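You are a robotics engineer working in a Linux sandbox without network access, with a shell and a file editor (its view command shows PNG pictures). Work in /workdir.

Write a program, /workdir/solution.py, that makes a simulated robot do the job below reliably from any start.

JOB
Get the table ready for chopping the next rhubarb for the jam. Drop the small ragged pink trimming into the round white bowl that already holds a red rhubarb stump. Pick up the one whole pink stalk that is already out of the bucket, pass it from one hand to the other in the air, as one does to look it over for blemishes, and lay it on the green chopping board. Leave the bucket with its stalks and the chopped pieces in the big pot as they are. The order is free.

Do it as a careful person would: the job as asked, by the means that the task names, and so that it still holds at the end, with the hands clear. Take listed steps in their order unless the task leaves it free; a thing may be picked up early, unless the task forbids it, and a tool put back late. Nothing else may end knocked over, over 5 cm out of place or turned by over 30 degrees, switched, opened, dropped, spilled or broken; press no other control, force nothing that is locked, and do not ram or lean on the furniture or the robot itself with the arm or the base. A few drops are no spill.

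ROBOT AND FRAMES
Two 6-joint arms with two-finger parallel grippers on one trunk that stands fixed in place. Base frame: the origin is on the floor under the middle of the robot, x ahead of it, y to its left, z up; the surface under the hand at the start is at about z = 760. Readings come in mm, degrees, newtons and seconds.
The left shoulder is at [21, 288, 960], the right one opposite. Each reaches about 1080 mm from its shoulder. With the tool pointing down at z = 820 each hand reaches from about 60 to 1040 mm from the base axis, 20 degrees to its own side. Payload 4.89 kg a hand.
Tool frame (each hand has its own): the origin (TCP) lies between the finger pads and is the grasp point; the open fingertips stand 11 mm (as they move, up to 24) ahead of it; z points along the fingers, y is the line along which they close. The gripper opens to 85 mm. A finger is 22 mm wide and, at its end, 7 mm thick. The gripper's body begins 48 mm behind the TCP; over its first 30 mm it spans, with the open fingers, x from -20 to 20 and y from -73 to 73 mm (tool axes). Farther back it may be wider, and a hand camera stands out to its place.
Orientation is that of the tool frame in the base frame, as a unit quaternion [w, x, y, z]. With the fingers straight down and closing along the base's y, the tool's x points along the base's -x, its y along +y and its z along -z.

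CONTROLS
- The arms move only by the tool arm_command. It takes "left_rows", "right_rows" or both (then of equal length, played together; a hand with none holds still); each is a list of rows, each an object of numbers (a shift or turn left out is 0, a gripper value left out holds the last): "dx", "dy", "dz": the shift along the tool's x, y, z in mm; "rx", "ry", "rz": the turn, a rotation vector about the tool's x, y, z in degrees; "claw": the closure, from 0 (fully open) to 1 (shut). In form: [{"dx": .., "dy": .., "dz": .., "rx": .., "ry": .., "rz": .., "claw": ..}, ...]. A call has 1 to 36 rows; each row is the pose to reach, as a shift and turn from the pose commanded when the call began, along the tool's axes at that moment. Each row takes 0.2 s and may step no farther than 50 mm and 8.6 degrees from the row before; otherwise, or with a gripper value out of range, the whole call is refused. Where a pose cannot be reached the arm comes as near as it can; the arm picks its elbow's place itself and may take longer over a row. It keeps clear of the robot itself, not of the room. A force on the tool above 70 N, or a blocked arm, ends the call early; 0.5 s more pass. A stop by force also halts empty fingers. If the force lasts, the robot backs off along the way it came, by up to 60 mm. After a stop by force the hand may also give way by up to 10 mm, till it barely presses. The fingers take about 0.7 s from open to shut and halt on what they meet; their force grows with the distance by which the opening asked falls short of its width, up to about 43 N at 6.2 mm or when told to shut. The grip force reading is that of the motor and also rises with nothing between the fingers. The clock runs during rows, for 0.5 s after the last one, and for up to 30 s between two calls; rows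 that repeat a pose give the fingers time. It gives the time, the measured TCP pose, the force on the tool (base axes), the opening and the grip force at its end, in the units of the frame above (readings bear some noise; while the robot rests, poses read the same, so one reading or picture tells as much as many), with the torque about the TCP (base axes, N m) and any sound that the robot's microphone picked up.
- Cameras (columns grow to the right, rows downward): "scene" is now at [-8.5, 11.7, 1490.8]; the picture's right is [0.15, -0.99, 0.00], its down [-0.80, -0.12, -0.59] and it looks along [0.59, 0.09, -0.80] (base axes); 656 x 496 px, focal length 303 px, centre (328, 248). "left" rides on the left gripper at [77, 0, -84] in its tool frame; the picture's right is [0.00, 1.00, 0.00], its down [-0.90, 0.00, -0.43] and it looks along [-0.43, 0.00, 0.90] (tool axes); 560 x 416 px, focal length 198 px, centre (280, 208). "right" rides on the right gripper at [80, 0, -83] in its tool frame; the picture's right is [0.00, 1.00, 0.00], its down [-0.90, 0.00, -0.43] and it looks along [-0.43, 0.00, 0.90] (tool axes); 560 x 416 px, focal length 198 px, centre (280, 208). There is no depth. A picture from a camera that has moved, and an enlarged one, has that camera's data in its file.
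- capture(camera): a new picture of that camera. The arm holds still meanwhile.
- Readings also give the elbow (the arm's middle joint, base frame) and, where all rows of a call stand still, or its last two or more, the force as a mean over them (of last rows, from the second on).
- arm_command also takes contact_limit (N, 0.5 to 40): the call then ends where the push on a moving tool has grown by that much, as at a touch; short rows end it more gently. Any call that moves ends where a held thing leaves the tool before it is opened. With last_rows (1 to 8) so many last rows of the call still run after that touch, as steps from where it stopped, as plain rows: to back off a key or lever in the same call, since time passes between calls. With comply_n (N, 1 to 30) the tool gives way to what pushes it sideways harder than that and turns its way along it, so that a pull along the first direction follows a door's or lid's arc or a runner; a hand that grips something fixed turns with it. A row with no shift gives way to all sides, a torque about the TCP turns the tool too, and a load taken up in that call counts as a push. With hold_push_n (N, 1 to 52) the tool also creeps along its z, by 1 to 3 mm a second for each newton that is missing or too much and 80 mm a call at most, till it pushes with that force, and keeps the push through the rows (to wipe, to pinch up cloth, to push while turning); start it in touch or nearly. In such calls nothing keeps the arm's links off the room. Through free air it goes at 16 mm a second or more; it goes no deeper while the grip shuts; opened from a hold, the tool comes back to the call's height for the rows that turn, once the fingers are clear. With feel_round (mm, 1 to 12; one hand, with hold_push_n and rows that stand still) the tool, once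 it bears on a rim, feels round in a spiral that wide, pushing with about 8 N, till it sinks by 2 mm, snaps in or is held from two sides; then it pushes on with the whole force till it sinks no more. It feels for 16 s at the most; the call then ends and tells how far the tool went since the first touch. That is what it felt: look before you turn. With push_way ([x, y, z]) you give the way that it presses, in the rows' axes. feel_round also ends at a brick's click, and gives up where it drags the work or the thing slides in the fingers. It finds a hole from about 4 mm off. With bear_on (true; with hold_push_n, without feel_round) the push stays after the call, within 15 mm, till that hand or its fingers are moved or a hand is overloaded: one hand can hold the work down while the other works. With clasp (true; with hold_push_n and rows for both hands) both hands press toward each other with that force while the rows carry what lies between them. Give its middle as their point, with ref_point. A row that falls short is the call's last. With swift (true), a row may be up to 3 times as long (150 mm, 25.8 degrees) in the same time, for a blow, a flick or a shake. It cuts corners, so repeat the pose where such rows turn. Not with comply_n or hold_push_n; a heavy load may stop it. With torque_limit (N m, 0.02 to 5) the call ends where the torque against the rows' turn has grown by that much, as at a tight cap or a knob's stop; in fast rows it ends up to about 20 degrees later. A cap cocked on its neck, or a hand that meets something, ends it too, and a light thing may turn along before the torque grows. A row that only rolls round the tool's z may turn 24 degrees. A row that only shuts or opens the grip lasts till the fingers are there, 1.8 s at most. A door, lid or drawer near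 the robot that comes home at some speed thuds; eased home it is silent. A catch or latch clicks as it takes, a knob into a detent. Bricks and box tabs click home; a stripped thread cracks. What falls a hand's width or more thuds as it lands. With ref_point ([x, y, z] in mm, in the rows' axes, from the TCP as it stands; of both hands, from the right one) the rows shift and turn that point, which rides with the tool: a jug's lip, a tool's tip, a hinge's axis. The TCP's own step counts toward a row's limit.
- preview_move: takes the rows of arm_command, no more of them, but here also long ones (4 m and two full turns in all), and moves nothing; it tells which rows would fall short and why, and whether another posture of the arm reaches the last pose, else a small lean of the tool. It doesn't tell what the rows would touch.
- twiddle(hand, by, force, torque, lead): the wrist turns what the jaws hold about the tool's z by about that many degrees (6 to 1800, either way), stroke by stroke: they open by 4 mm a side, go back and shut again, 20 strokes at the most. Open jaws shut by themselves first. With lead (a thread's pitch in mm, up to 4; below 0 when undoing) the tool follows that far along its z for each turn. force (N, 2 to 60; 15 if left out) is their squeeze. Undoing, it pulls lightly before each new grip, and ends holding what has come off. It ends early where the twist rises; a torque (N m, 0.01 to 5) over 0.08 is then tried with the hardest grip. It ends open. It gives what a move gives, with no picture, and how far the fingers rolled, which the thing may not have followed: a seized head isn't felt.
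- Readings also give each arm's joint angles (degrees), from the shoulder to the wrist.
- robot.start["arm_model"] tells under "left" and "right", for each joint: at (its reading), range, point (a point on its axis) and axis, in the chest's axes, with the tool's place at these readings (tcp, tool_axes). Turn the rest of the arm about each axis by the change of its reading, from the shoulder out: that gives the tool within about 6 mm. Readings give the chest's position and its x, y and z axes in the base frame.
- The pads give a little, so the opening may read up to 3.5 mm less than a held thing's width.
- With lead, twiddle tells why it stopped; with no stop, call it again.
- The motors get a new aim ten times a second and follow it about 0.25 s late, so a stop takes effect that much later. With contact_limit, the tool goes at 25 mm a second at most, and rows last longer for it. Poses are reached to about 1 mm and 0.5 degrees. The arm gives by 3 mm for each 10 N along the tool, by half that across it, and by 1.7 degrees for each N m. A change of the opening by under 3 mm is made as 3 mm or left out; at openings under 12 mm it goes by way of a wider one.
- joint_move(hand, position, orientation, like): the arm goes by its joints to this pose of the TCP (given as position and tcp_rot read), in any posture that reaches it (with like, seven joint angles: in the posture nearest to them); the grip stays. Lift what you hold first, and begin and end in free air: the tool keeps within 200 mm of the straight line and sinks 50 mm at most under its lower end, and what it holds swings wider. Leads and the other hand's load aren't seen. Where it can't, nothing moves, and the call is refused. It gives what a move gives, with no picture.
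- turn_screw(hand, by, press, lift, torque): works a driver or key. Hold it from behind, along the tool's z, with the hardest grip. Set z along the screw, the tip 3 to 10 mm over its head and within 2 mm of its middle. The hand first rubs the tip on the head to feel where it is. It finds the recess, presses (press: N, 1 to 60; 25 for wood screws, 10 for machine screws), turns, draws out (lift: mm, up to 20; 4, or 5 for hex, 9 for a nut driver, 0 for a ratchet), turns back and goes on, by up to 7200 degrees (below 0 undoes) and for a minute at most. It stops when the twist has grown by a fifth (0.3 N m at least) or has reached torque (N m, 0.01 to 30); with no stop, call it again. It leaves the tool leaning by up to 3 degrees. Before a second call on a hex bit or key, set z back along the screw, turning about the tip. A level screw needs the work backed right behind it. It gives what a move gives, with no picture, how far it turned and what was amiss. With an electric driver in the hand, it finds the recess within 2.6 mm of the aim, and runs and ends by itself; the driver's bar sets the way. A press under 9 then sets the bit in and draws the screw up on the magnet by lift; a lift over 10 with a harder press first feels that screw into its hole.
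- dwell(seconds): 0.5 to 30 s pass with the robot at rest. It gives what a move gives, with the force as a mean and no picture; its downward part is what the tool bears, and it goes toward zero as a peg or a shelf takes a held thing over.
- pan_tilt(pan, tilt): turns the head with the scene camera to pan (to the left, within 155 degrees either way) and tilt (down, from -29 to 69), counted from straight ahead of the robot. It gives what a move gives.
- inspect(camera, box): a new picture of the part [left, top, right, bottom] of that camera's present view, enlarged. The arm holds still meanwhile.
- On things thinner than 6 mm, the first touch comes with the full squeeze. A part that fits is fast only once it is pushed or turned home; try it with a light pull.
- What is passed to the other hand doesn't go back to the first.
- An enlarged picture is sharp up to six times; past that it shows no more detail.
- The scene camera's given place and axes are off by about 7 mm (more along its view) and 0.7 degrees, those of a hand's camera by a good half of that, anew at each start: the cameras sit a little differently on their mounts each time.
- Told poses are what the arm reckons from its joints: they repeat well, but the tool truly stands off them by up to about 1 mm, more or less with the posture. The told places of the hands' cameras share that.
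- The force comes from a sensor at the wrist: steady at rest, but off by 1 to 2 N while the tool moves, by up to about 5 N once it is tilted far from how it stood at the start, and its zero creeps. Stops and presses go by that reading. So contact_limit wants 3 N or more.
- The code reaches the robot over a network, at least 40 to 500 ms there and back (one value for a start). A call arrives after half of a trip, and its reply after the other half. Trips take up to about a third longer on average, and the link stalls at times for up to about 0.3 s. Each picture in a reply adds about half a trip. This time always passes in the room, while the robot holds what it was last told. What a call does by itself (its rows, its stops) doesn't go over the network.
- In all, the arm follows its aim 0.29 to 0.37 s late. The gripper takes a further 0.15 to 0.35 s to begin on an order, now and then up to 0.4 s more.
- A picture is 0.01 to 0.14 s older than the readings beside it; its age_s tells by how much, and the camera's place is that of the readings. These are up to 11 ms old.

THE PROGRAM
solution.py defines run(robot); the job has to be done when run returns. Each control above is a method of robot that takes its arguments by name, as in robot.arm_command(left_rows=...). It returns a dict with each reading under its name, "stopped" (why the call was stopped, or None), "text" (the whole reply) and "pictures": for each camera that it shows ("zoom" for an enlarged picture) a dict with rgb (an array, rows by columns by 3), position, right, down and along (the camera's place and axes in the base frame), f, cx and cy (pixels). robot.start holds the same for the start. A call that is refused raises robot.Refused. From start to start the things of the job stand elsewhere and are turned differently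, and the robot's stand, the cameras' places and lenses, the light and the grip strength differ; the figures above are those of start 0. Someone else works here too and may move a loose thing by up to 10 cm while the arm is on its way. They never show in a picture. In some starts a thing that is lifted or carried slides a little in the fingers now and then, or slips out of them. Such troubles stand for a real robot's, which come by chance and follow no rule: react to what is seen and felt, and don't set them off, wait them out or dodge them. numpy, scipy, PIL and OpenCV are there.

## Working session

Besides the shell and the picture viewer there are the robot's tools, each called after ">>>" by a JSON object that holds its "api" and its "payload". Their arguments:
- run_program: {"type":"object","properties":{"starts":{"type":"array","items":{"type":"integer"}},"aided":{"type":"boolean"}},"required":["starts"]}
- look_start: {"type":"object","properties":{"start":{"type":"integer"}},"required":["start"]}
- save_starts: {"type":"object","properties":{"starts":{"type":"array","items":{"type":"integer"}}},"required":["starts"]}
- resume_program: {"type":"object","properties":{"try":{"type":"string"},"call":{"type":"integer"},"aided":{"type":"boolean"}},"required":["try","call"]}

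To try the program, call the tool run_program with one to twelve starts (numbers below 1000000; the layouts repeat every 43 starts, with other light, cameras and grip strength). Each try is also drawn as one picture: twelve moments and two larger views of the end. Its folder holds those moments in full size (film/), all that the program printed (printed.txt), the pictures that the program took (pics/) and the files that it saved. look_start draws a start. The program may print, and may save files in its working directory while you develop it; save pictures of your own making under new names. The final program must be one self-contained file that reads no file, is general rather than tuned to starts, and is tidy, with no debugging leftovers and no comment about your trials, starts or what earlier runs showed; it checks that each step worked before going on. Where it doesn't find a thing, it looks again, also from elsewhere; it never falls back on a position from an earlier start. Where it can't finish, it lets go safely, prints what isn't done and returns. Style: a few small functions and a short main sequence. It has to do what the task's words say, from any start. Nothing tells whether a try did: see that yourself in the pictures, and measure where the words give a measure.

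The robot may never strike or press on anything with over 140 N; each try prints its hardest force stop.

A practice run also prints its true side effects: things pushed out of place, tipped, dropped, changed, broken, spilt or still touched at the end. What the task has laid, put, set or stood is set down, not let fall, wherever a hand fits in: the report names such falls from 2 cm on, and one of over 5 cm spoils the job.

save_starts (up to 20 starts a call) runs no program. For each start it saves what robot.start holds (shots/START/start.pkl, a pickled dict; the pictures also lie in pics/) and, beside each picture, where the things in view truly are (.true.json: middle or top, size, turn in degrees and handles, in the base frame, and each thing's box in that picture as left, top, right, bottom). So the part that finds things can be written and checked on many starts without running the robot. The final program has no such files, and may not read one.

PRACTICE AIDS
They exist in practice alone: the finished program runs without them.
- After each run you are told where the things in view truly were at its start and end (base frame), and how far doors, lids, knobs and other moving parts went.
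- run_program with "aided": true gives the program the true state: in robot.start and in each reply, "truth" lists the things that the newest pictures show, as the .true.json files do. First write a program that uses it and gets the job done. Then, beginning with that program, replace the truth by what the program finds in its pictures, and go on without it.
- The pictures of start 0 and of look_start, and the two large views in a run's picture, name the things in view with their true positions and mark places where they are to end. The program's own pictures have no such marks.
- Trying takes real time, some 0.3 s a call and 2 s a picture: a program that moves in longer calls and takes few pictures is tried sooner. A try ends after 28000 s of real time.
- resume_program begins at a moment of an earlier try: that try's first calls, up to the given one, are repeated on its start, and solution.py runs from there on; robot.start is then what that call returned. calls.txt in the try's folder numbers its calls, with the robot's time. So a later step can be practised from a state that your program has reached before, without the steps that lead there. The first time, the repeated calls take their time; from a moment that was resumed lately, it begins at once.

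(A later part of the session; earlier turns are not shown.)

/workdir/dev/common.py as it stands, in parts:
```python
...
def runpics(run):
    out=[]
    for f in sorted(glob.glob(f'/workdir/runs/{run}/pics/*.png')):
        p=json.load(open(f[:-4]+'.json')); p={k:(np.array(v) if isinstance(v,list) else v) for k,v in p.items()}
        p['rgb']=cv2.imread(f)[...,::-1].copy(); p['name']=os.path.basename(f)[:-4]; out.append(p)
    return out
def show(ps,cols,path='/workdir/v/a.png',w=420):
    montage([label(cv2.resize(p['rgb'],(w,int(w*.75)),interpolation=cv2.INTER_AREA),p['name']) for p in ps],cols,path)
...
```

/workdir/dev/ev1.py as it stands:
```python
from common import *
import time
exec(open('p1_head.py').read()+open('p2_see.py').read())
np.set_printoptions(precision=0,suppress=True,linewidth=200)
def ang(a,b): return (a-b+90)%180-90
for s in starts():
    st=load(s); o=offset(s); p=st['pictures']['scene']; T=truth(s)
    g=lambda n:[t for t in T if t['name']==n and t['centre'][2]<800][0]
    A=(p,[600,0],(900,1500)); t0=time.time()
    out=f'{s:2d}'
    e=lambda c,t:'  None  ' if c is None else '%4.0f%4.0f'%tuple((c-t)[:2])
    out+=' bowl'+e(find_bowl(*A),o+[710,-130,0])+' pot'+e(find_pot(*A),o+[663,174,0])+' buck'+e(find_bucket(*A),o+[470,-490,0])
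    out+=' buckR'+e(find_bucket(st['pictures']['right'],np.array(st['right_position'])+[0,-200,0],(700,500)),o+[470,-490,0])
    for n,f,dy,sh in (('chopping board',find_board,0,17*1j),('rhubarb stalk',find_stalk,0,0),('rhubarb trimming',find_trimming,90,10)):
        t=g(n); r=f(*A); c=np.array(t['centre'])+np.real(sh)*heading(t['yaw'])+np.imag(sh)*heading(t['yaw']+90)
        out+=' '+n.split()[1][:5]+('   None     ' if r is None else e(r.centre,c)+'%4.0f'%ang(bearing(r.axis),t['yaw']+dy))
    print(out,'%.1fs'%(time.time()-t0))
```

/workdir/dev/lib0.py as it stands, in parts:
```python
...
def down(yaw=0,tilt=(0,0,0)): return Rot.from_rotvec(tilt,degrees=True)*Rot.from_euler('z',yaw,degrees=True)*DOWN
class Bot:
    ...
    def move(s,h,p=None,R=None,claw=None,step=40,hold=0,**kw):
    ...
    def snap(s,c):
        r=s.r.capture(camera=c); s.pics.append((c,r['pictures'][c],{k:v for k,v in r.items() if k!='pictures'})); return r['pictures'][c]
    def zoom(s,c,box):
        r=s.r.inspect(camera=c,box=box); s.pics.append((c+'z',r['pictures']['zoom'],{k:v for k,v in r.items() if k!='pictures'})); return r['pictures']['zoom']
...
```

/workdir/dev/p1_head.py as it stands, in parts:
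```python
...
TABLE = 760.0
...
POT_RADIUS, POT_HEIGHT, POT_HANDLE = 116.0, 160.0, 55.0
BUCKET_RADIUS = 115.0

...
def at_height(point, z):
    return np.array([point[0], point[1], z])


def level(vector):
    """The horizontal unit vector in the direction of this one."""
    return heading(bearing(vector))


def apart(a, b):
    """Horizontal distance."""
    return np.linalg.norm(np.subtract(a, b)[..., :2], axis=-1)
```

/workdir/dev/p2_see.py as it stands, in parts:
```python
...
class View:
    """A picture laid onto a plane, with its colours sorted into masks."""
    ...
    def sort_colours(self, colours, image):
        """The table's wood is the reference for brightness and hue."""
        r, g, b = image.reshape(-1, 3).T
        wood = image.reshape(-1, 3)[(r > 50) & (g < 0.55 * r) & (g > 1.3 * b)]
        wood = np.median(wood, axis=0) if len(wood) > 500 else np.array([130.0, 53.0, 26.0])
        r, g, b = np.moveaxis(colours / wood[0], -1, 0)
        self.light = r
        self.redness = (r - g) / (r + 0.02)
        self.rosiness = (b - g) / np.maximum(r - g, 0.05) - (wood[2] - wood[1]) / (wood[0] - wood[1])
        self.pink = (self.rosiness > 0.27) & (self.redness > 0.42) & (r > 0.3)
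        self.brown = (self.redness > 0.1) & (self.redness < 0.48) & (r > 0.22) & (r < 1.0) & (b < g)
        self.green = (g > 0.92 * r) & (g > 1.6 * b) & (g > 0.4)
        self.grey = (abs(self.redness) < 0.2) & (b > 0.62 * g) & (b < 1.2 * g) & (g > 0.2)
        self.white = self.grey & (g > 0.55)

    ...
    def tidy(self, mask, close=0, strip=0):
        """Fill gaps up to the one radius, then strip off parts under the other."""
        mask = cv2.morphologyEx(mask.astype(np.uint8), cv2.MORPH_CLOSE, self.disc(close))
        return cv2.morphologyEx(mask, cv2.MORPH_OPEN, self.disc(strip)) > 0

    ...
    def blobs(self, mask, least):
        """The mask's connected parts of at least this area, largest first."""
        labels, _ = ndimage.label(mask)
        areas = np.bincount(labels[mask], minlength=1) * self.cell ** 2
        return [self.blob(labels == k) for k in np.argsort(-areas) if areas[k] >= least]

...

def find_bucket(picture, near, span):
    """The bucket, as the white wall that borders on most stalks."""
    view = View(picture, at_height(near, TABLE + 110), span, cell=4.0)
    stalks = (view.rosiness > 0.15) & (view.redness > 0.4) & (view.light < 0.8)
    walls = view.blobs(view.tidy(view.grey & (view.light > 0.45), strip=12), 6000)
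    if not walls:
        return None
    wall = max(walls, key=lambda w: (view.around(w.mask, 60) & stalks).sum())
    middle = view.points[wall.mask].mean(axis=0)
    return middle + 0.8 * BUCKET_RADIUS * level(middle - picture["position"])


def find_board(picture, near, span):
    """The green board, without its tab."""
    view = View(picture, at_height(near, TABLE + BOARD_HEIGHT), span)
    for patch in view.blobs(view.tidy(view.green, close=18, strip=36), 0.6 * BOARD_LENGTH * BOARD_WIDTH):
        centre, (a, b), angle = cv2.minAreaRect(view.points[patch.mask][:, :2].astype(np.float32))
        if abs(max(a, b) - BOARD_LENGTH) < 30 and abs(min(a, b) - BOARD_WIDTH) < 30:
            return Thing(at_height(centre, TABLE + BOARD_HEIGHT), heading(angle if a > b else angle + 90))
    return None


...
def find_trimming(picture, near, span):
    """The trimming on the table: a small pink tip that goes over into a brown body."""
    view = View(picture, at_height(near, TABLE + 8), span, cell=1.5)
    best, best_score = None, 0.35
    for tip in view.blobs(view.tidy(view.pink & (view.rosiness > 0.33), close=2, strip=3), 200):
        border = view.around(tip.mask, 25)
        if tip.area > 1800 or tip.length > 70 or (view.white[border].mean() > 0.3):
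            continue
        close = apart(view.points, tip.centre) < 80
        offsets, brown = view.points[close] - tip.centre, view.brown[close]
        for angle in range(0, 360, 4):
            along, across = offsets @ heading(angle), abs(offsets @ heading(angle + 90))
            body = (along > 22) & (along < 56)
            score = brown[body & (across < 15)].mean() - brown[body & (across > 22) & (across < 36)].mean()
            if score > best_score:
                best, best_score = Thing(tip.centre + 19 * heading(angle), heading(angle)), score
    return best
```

View /workdir/v/a.png

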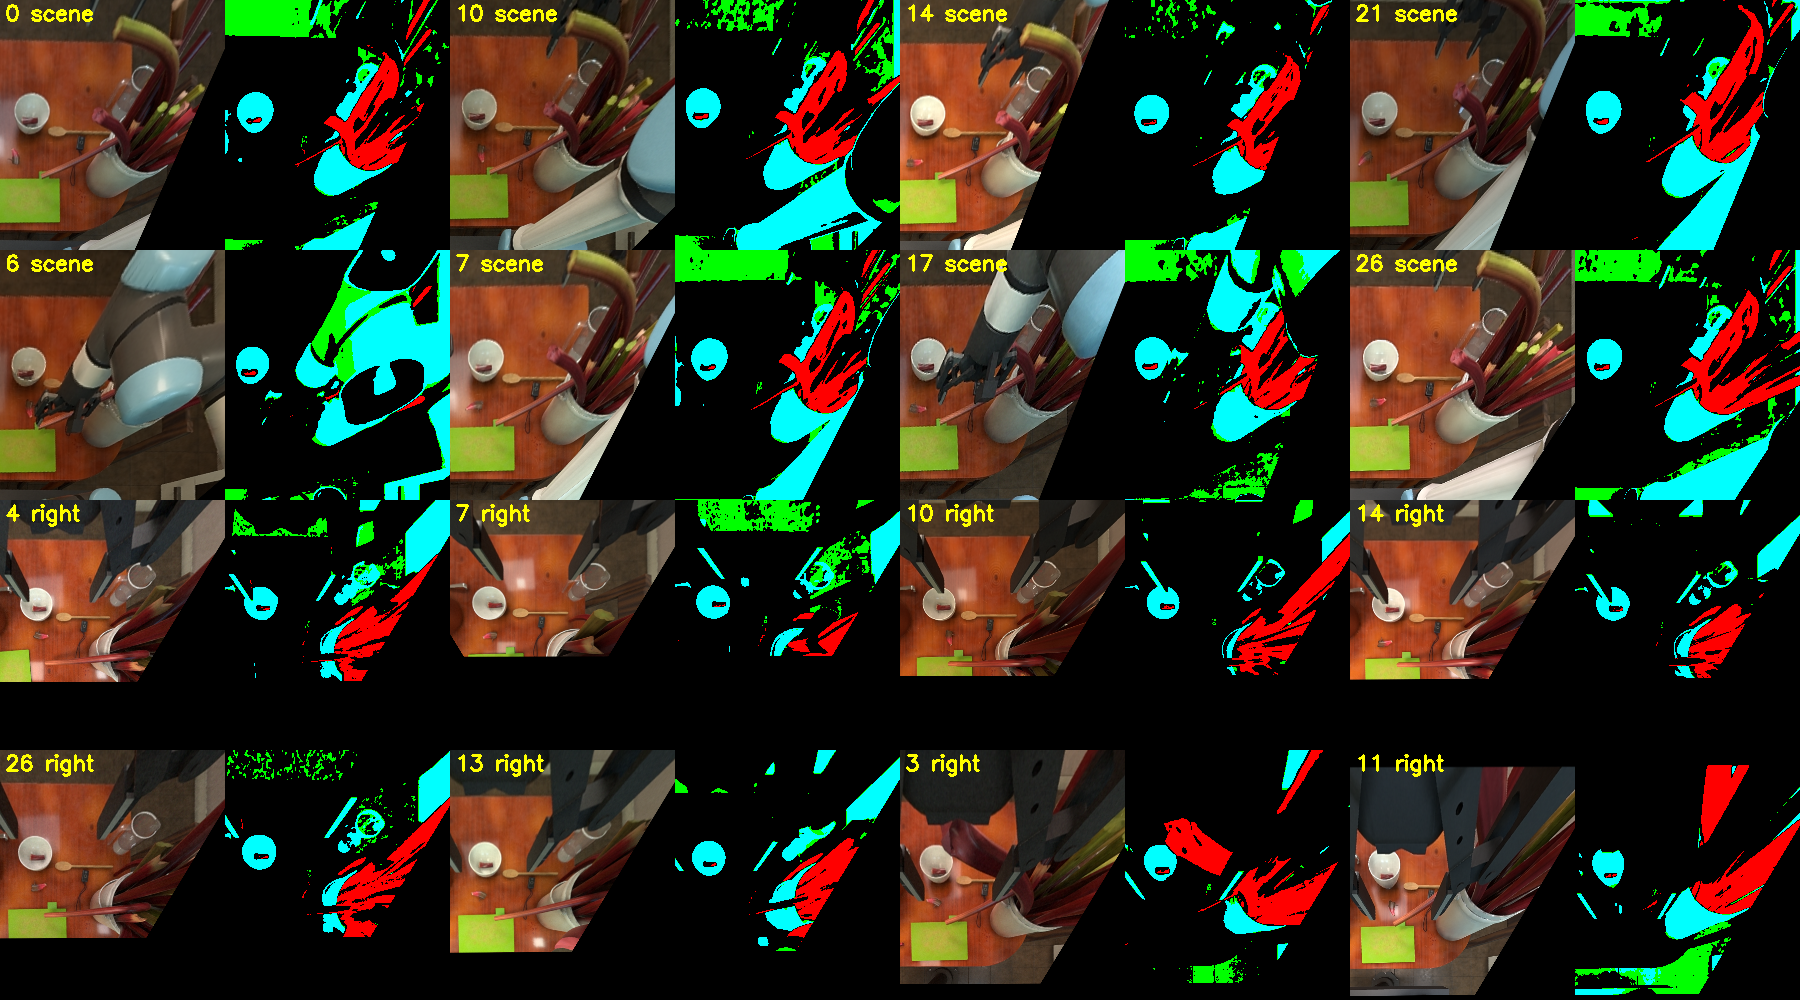

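```bash
cd /workdir/dev; python3 - <<'E'
import re
s=open('p2_see.py').read()
a=s.index('def find_bucket'); b=s.index('def find_board')
s=s[:a]+'''def find_bucket(picture, near, span):
    """The bucket's middle, behind the rim where its white wall meets the dark stalks."""
    view = View(picture, at_height(near, TABLE + BUCKET_HEIGHT), span, cell=3.0)
    stalks = view.tidy((view.rosiness > 0.15) & (view.redness > 0.4) & (view.light < 0.8), close=6, strip=15)
    wall = view.tidy(view.white, close=3, strip=6)
    meeting = np.prod([ndimage.gaussian_filter(m * 1.0, 25 / view.cell) for m in (stalks, wall)], axis=0)
    if meeting.max() < 0.04:
        return None
    rim = max(view.blobs(meeting > 0.6 * meeting.max(), 30), key=lambda b: meeting[b.mask].sum())
    middle = view.points[rim.mask].mean(axis=0)
    return middle + 0.85 * BUCKET_RADIUS * level(middle - picture["position"])


'''+s[b:]
s=s.replace('''        self.pink =''','''        self.wood = (self.rosiness < 0.2) & (self.redness > 0.45) & (r > 0.4)
        self.pink =''')
s=s.replace('''        if tip.area > 1800 or tip.length > 70 or (view.white[border].mean() > 0.3):
            continue
        close = apart(view.points, tip.centre) < 80
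''','''        close = apart(view.points, tip.centre) < 80
        in_the_open = (view.wood | view.green)[close].mean() > 0.3 and view.pink[border].mean() < 0.15
        if tip.area > 1800 or tip.length > 70 or view.white[border].mean() > 0.4 or not in_the_open:
            continue
''')
s=s.replace('''            score = brown[body & (across < 15)].mean() - brown[body & (across > 22) & (across < 36)].mean()
''','''            on, beside = body & (across < 15), body & (across > 22) & (across < 36)
            score = (brown[on].sum() - brown[beside].sum()) * view.cell ** 2 / (34 * 30)
''')
open('p2_see.py','w').write(s)
s=open('p1_head.py').read().replace('BUCKET_RADIUS = 115.0','BUCKET_RADIUS, BUCKET_HEIGHT = 125.0, 220.0')
open('p1_head.py','w').write(s)
E
sed -i 's/\[470,-490,0\]/[470,-540,0]/g' ev1.py; python3 ev1.py
```

```text
 0 bowl  -6  -6 pot  -6 -12 buck -35  36 buckR 320-224 board  -1   1  -0 stalk  -1   2  -1 trimm -12  -3   5 0.4s
 1 bowl  18  -8 pot  18  -7 buck -37  -4 buckR -27  56 board  11  -6   0 stalk   9   4  -1 trimm  10  -9   0 0.3s
 2 bowl   0  -8 pot  -7 -16 buck -24  27 buckR -28  52 board   2  -7   0 stalk  -5  -9  -1 trimm -12  -7   6 0.4s
 3 bowl  12  -6 pot   1 -12 buck -14  30 buckR -31  38 board  13  -6   1 stalk   4  -6   1 trimm   4 -11   6 0.4s
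 4 bowl -18   2 pot -23  -6 buck -31  40 buckR  61  59 board -10 -12  -1 stalk -10  -6  -0 trimm -11   5   0 0.4s
 6 bowl -26   6 pot -15  -8 buck  None   buckR -32  71 board  -6   6  -0 stalk  -4  -6  -1 trimm -16   5   8 0.3s
 7 bowl  12 -22 pot   1 -18 buck -28 -22 buckR  None   board  13 -19   0 stalk   6 -19   0 trimm   6 -24   5 0.4s
 8 bowl -10   2 pot -10   1 buck 243 -10 buckR -28  52 board  -3   2   0 stalk -10   2  -1 trimm -13  -0   0 0.3s
 9 bowl -22  20 pot -22   8 buck -34  63 buckR -30  48 board  -1  16   1 stalk -10   8   0 trimm -16  14   7 0.4s
10 bowl  10   6 pot  12   2 buck -15  42 buckR 357-196 board  16   3   1 stalk  12   1   0 trimm  10   1   0 0.5s
11 bowl  12 -10 pot   4  -5 buck -45 -19 buckR -32  59 board  10  -9   0 stalk   3  -5   0 trimm   6 -13   0 0.3s
12 bowl  12  -6 pot   4 -12 buck -22  39 buckR -30  41 board   8  -2  -0 stalk   2  -3  -0 trimm   3  -5   5 0.4s
13 bowl -12   2 pot -11  -3 buck -21  64 buckR  26  65 board  -4   4  -0 stalk  -8  -0  -1 trimm -14  -0   5 0.4s
14 bowl -16   8 pot -18   2 buck -30  64 buckR  40  42 board  -6   8   0 stalk -11   2  -0 trimm -15  13   4 0.5s
15 bowl   4 -22 pot   1 -20 buck -32   9 buckR -26  51 board   5 -19   0 stalk  -1 -17  -0 trimm   1 -24   0 0.3s
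16 bowl  -6  12 pot -10   6 buck -24  43 buckR -18  42 board   1   8   1 stalk  -9   8   1 trimm  -5   8   4 0.4s
17 bowl  20   6 pot   7  -1 buck  -9  37 buckR -30  60 board  18   1   1 stalk   5   7   0 trimm  14   8   3 0.4s
18 bowl -18 -10 pot -19 -15 buck -37  26 buckR -28  67 board  -7  -8  -0 stalk -12 -14  -1 trimm -20  -5   3 0.4s
19 bowl   2   6 pot   6   9 buck -21  46 buckR  44  34 board   5   8   0 stalk   3  11  -1 trimm  -3  13   0 0.5s
20 bowl  16  -4 pot   4  -5 buck -36   7 buckR -23  45 board  12  -4   1 stalk   6  -2   0 trimm   8  -7   0 0.3s
21 bowl   8   2 pot  -1  -4 buck -27  -9 buckR  47  37 board   4   0   0 stalk  -5   6   0 trimm  -2  -0   4 0.5s
22 bowl   2  -6 pot  -8  -2 buck -15  41 buckR -31  64 board   4  -8   1 stalk  -6  -7   0 trimm  -1 -10   0 0.3s
23 bowl -10   2 pot -14  -6 buck -10  75 buckR -28  33 board  -6   2   1 stalk -13   1  -0 trimm -11   5  -1 0.4s
24 bowl -10  -6 pot -16 -12 buck -25  30 buckR -24  42 board   0  -8   1 stalk  -9 -12  -0 trimm  -8  -8   6 0.4s
25 bowl  -2  12 pot -12   7 buck -22  46 buckR  22  60 board  -3  -5   1 stalk  -8   2   1 trimm   0   7   0 0.3s
26 bowl  10  -2 pot   3  -7 buck -18  32 buckR  39  46 board  10  -3   1 stalk   3  -2   0 trimm   6   3  -1 0.4s
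27 bowl  24  -4 pot  None   buck -14  21 buckR -49  28 board  12  -5   1 stalk   2   4   0 trimm  12   3   4 0.3s
28 bowl  -8  -4 pot -15  -5 buck -39  25 buckR -22  44 board  -1  -7   1 stalk -10 -12   1 trimm  -9  -9   0 0.3s
29 bowl   8  -6 pot   6   0 buck -21  30 buckR -32  41 board   7  -5   0 stalk   3  -3  -0 trimm   4  -9  -3 0.5s
30 bowl  20   8 pot  10   6 buck -15  19 buckR -30  35 board  15   4   1 stalk   3  11   0 trimm   8  12   6 0.4s
31 bowl  -8 -12 pot -13 -14 buck -33  23 buckR -31  52 board   1 -11   1 stalk  -9 -16  -0 trimm  -5  -8   2 0.3s
48 bowl  10 -24 pot   4 -23 buck -37  -3 buckR -29  44 board   2 -20   0 stalk  -3 -11  -1 trimm   0 -22   6 0.3s
```

```bash
cd /workdir; cp solution.py dev/aided0.py; cat dev/lib0.py > solution.py; cat >> solution.py <<'E'
def run(robot):
    b=Bot(robot)
    p=np.array(robot.start['right_position'])
    b.move('left',[450,200,1200],down(-45))
    b.move('left',[p[0]-40,p[1]+260,p[2]+40],down(-90,(-64,0,0))*Rot.from_euler('z',180,degrees=True) if 0 else down(-90,(-64,0,0)))
    b.zoom('left',[140,20,420,230]); b.snap('left')
    b.move('left',[p[0]-160,p[1]+260,p[2]+200],down(-90,(-50,0,0)))
    b.zoom('left',[140,20,420,230]); b.snap('left')
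E
```

```text
(no output)
```

>>> {"api": "run_program", "payload": {"starts": [26,23]}}

```text
start 26: the program ran to its end; ended at 7 s after 7 calls; force stops 0; side effects: none; picture: runs/006_start26/film.png
truly, at the start (base frame, mm): rhubarb trimming middle [581.0, -183.0, 765.0], turned -169.0 degrees; scrap bowl middle [710.0, -180.0, 794.0], turned 90.0 degrees; rhubarb stalk middle [334.0, 218.0, 769.0], turned -148.0 degrees; chopping board middle [374.0, -179.0, 764.0], turned 91.0 degrees; rhubarb stalk middle [481.0, -473.0, 1023.0], turned 97.0 degrees; stock pot middle [663.0, 124.0, 840.0], turned 94.0 degrees; rhubarb stalk middle [496.0, -452.0, 959.0], turned 40.0 degrees; rhubarb piece middle [593.0, 118.0, 775.0], turned 90.0 degrees; rhubarb stalk middle [402.0, -437.0, 962.0], turned 91.0 degrees; rhubarb piece middle [628.0, 121.0, 775.0], turned 90.0 degrees; rhubarb stalk middle [527.0, -498.0, 959.0], turned -9.0 degrees; rhubarb piece middle [595.0, 84.0, 772.0], turned 90.0 degrees; rhubarb piece middle [631.0, 86.0, 773.0], turned 90.0 degrees; rhubarb piece middle [591.0, 153.0, 771.0], turned 90.0 degrees; rhubarb stalk middle [540.0, -520.0, 988.0], turned 88.0 degrees; rhubarb piece middle [626.0, 156.0, 772.0], turned 90.0 degrees
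truly, at the end (base frame, mm): rhubarb trimming middle [581.0, -183.0, 765.0], turned -169.0 degrees; scrap bowl middle [710.0, -180.0, 794.0], turned 90.0 degrees; rhubarb stalk middle [334.0, 218.0, 769.0], turned -148.0 degrees; chopping board middle [374.0, -179.0, 764.0], turned 91.0 degrees; rhubarb stalk middle [481.0, -473.0, 1023.0], turned 97.0 degrees; rhubarb stalk middle [496.0, -452.0, 959.0], turned 40.0 degrees; rhubarb stalk middle [402.0, -437.0, 962.0], turned 91.0 degrees; rhubarb stalk middle [527.0, -498.0, 959.0], turned -9.0 degrees; rhubarb stalk middle [540.0, -520.0, 988.0], turned 88.0 degrees; rhubarb stalk middle [461.0, -439.0, 902.0], turned 95.0 degrees; rhubarb stalk middle [539.0, -479.0, 907.0], turned 7.0 degrees; rhubarb stalk middle [438.0, -526.0, 996.0], turned 163.0 degrees; rhubarb stalk middle [471.0, -523.0, 934.0], turned 119.0 degrees; rhubarb stalk middle [565.0, -534.0, 933.0], turned -31.0 degrees; rhubarb stalk middle [387.0, -520.0, 1001.0], turned 152.0 degrees; rhubarb stalk middle [497.0, -515.0, 913.0], turned -7.0 degrees
left -> [ 450.  200. 1200.] got [449.4, 199.7, 1199.4] stop None F [-0.1, 0.1, -0.3] T [0.0, -0.02, -0.01] gap 85.1 0.1 q [12.1, -8.1, 0.0, 89.2, 81.1, 90.0, -32.9] pics [] t 2.0
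left -> [ 517.  -16. 1164.] got [518.1, -16.0, 1164.9] stop None F [1.2, -1.5, -1.9] T [-0.23, 0.11, -0.18] gap 85.1 0.0 q [10.3, 4.2, 0.0, 107.5, 131.6, 28.1, -67.9] pics [] t 4.7
left -> [ 397.  -16. 1324.] got [397.1, -14.4, 1324.7] stop None F [1.0, -1.0, -1.8] T [-0.17, 0.11, -0.17] gap 85.1 0.0 q [17.7, -11.3, 0.0, 91.4, 100.3, 42.9, -63.3] pics [] t 6.9

start 23: the program ran to its end; ended at 6 s after 7 calls; force stops 0; side effects: none; picture: runs/006_start23/film.png
truly, at the start (base frame, mm): rhubarb trimming middle [635.0, -189.0, 765.0], turned 179.0 degrees; scrap bowl middle [760.0, -130.0, 794.0], turned 90.0 degrees; rhubarb stalk middle [356.0, 307.0, 769.0], turned -117.0 degrees; chopping board middle [424.0, -129.0, 764.0], turned 91.0 degrees; rhubarb stalk middle [452.0, -387.0, 962.0], turned 91.0 degrees; rhubarb stalk middle [531.0, -423.0, 1023.0], turned 97.0 degrees; rhubarb stalk middle [437.0, -470.0, 1001.0], turned 152.0 degrees; rhubarb stalk middle [546.0, -402.0, 959.0], turned 40.0 degrees; rhubarb stalk middle [427.0, -461.0, 967.0], turned 109.0 degrees; rhubarb stalk middle [488.0, -476.0, 996.0], turned 163.0 degrees; rhubarb stalk middle [511.0, -389.0, 902.0], turned 95.0 degrees; stock pot middle [713.0, 174.0, 840.0], turned 94.0 degrees; rhubarb stalk middle [477.0, -436.0, 901.0], turned 58.0 degrees; rhubarb stalk middle [577.0, -448.0, 959.0], turned -9.0 degrees; rhubarb stalk middle [471.0, -496.0, 961.0], turned 115.0 degrees; rhubarb stalk middle [429.0, -516.0, 991.0], turned 134.0 degrees
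truly, at the end (base frame, mm): rhubarb trimming middle [635.0, -189.0, 765.0], turned 179.0 degrees; scrap bowl middle [760.0, -130.0, 794.0], turned 90.0 degrees; rhubarb stalk middle [356.0, 307.0, 769.0], turned -117.0 degrees; chopping board middle [424.0, -129.0, 764.0], turned 91.0 degrees; rhubarb stalk middle [452.0, -387.0, 962.0], turned 91.0 degrees; rhubarb stalk middle [531.0, -423.0, 1023.0], turned 97.0 degrees; rhubarb stalk middle [437.0, -470.0, 1001.0], turned 152.0 degrees; rhubarb stalk middle [546.0, -402.0, 959.0], turned 40.0 degrees; rhubarb stalk middle [427.0, -461.0, 967.0], turned 109.0 degrees; rhubarb stalk middle [488.0, -476.0, 996.0], turned 163.0 degrees; rhubarb stalk middle [511.0, -389.0, 902.0], turned 95.0 degrees; rhubarb stalk middle [477.0, -436.0, 901.0], turned 58.0 degrees; rhubarb stalk middle [577.0, -448.0, 959.0], turned -9.0 degrees; rhubarb stalk middle [471.0, -496.0, 961.0], turned 115.0 degrees; rhubarb stalk middle [450.0, -502.0, 969.0], turned -155.0 degrees; rhubarb stalk middle [429.0, -516.0, 991.0], turned 134.0 degrees
left -> [ 450.  200. 1200.] got [450.4, 200.4, 1200.6] stop None F [0.6, 0.6, 0.4] T [-0.06, 0.09, 0.02] gap 85.3 0.0 q [12.1, -8.0, 0.0, 88.9, 80.8, 90.2, -33.1] pics [] t 1.9
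left -> [ 378.   36. 1160.] got [378.4, 35.2, 1160.5] stop None F [-1.1, -0.2, 1.4] T [0.19, -0.04, 0.18] gap 85.3 0.1 q [5.9, -19.1, 0.0, 126.5, 120.2, 26.7, -75.7] pics [] t 4.5
left -> [ 258.   36. 1320.] got [258.8, 38.4, 1319.4] stop None F [-0.9, -0.1, -0.1] T [0.0, -0.07, 0.13] gap 85.3 0.1 q [15.8, -31.6, 0.0, 103.6, 90.0, 42.3, -66.5] pics [] t 6.3
```

```bash
cd /workdir/dev; python3 -c "
from common import *
P=runpics('006_start26')[3:]+runpics('006_start23')[3:]
show([dict(p,rgb=p['rgb'][::-1,::-1]) for p in P],4,w=480)"
```

```text
(no output)
```

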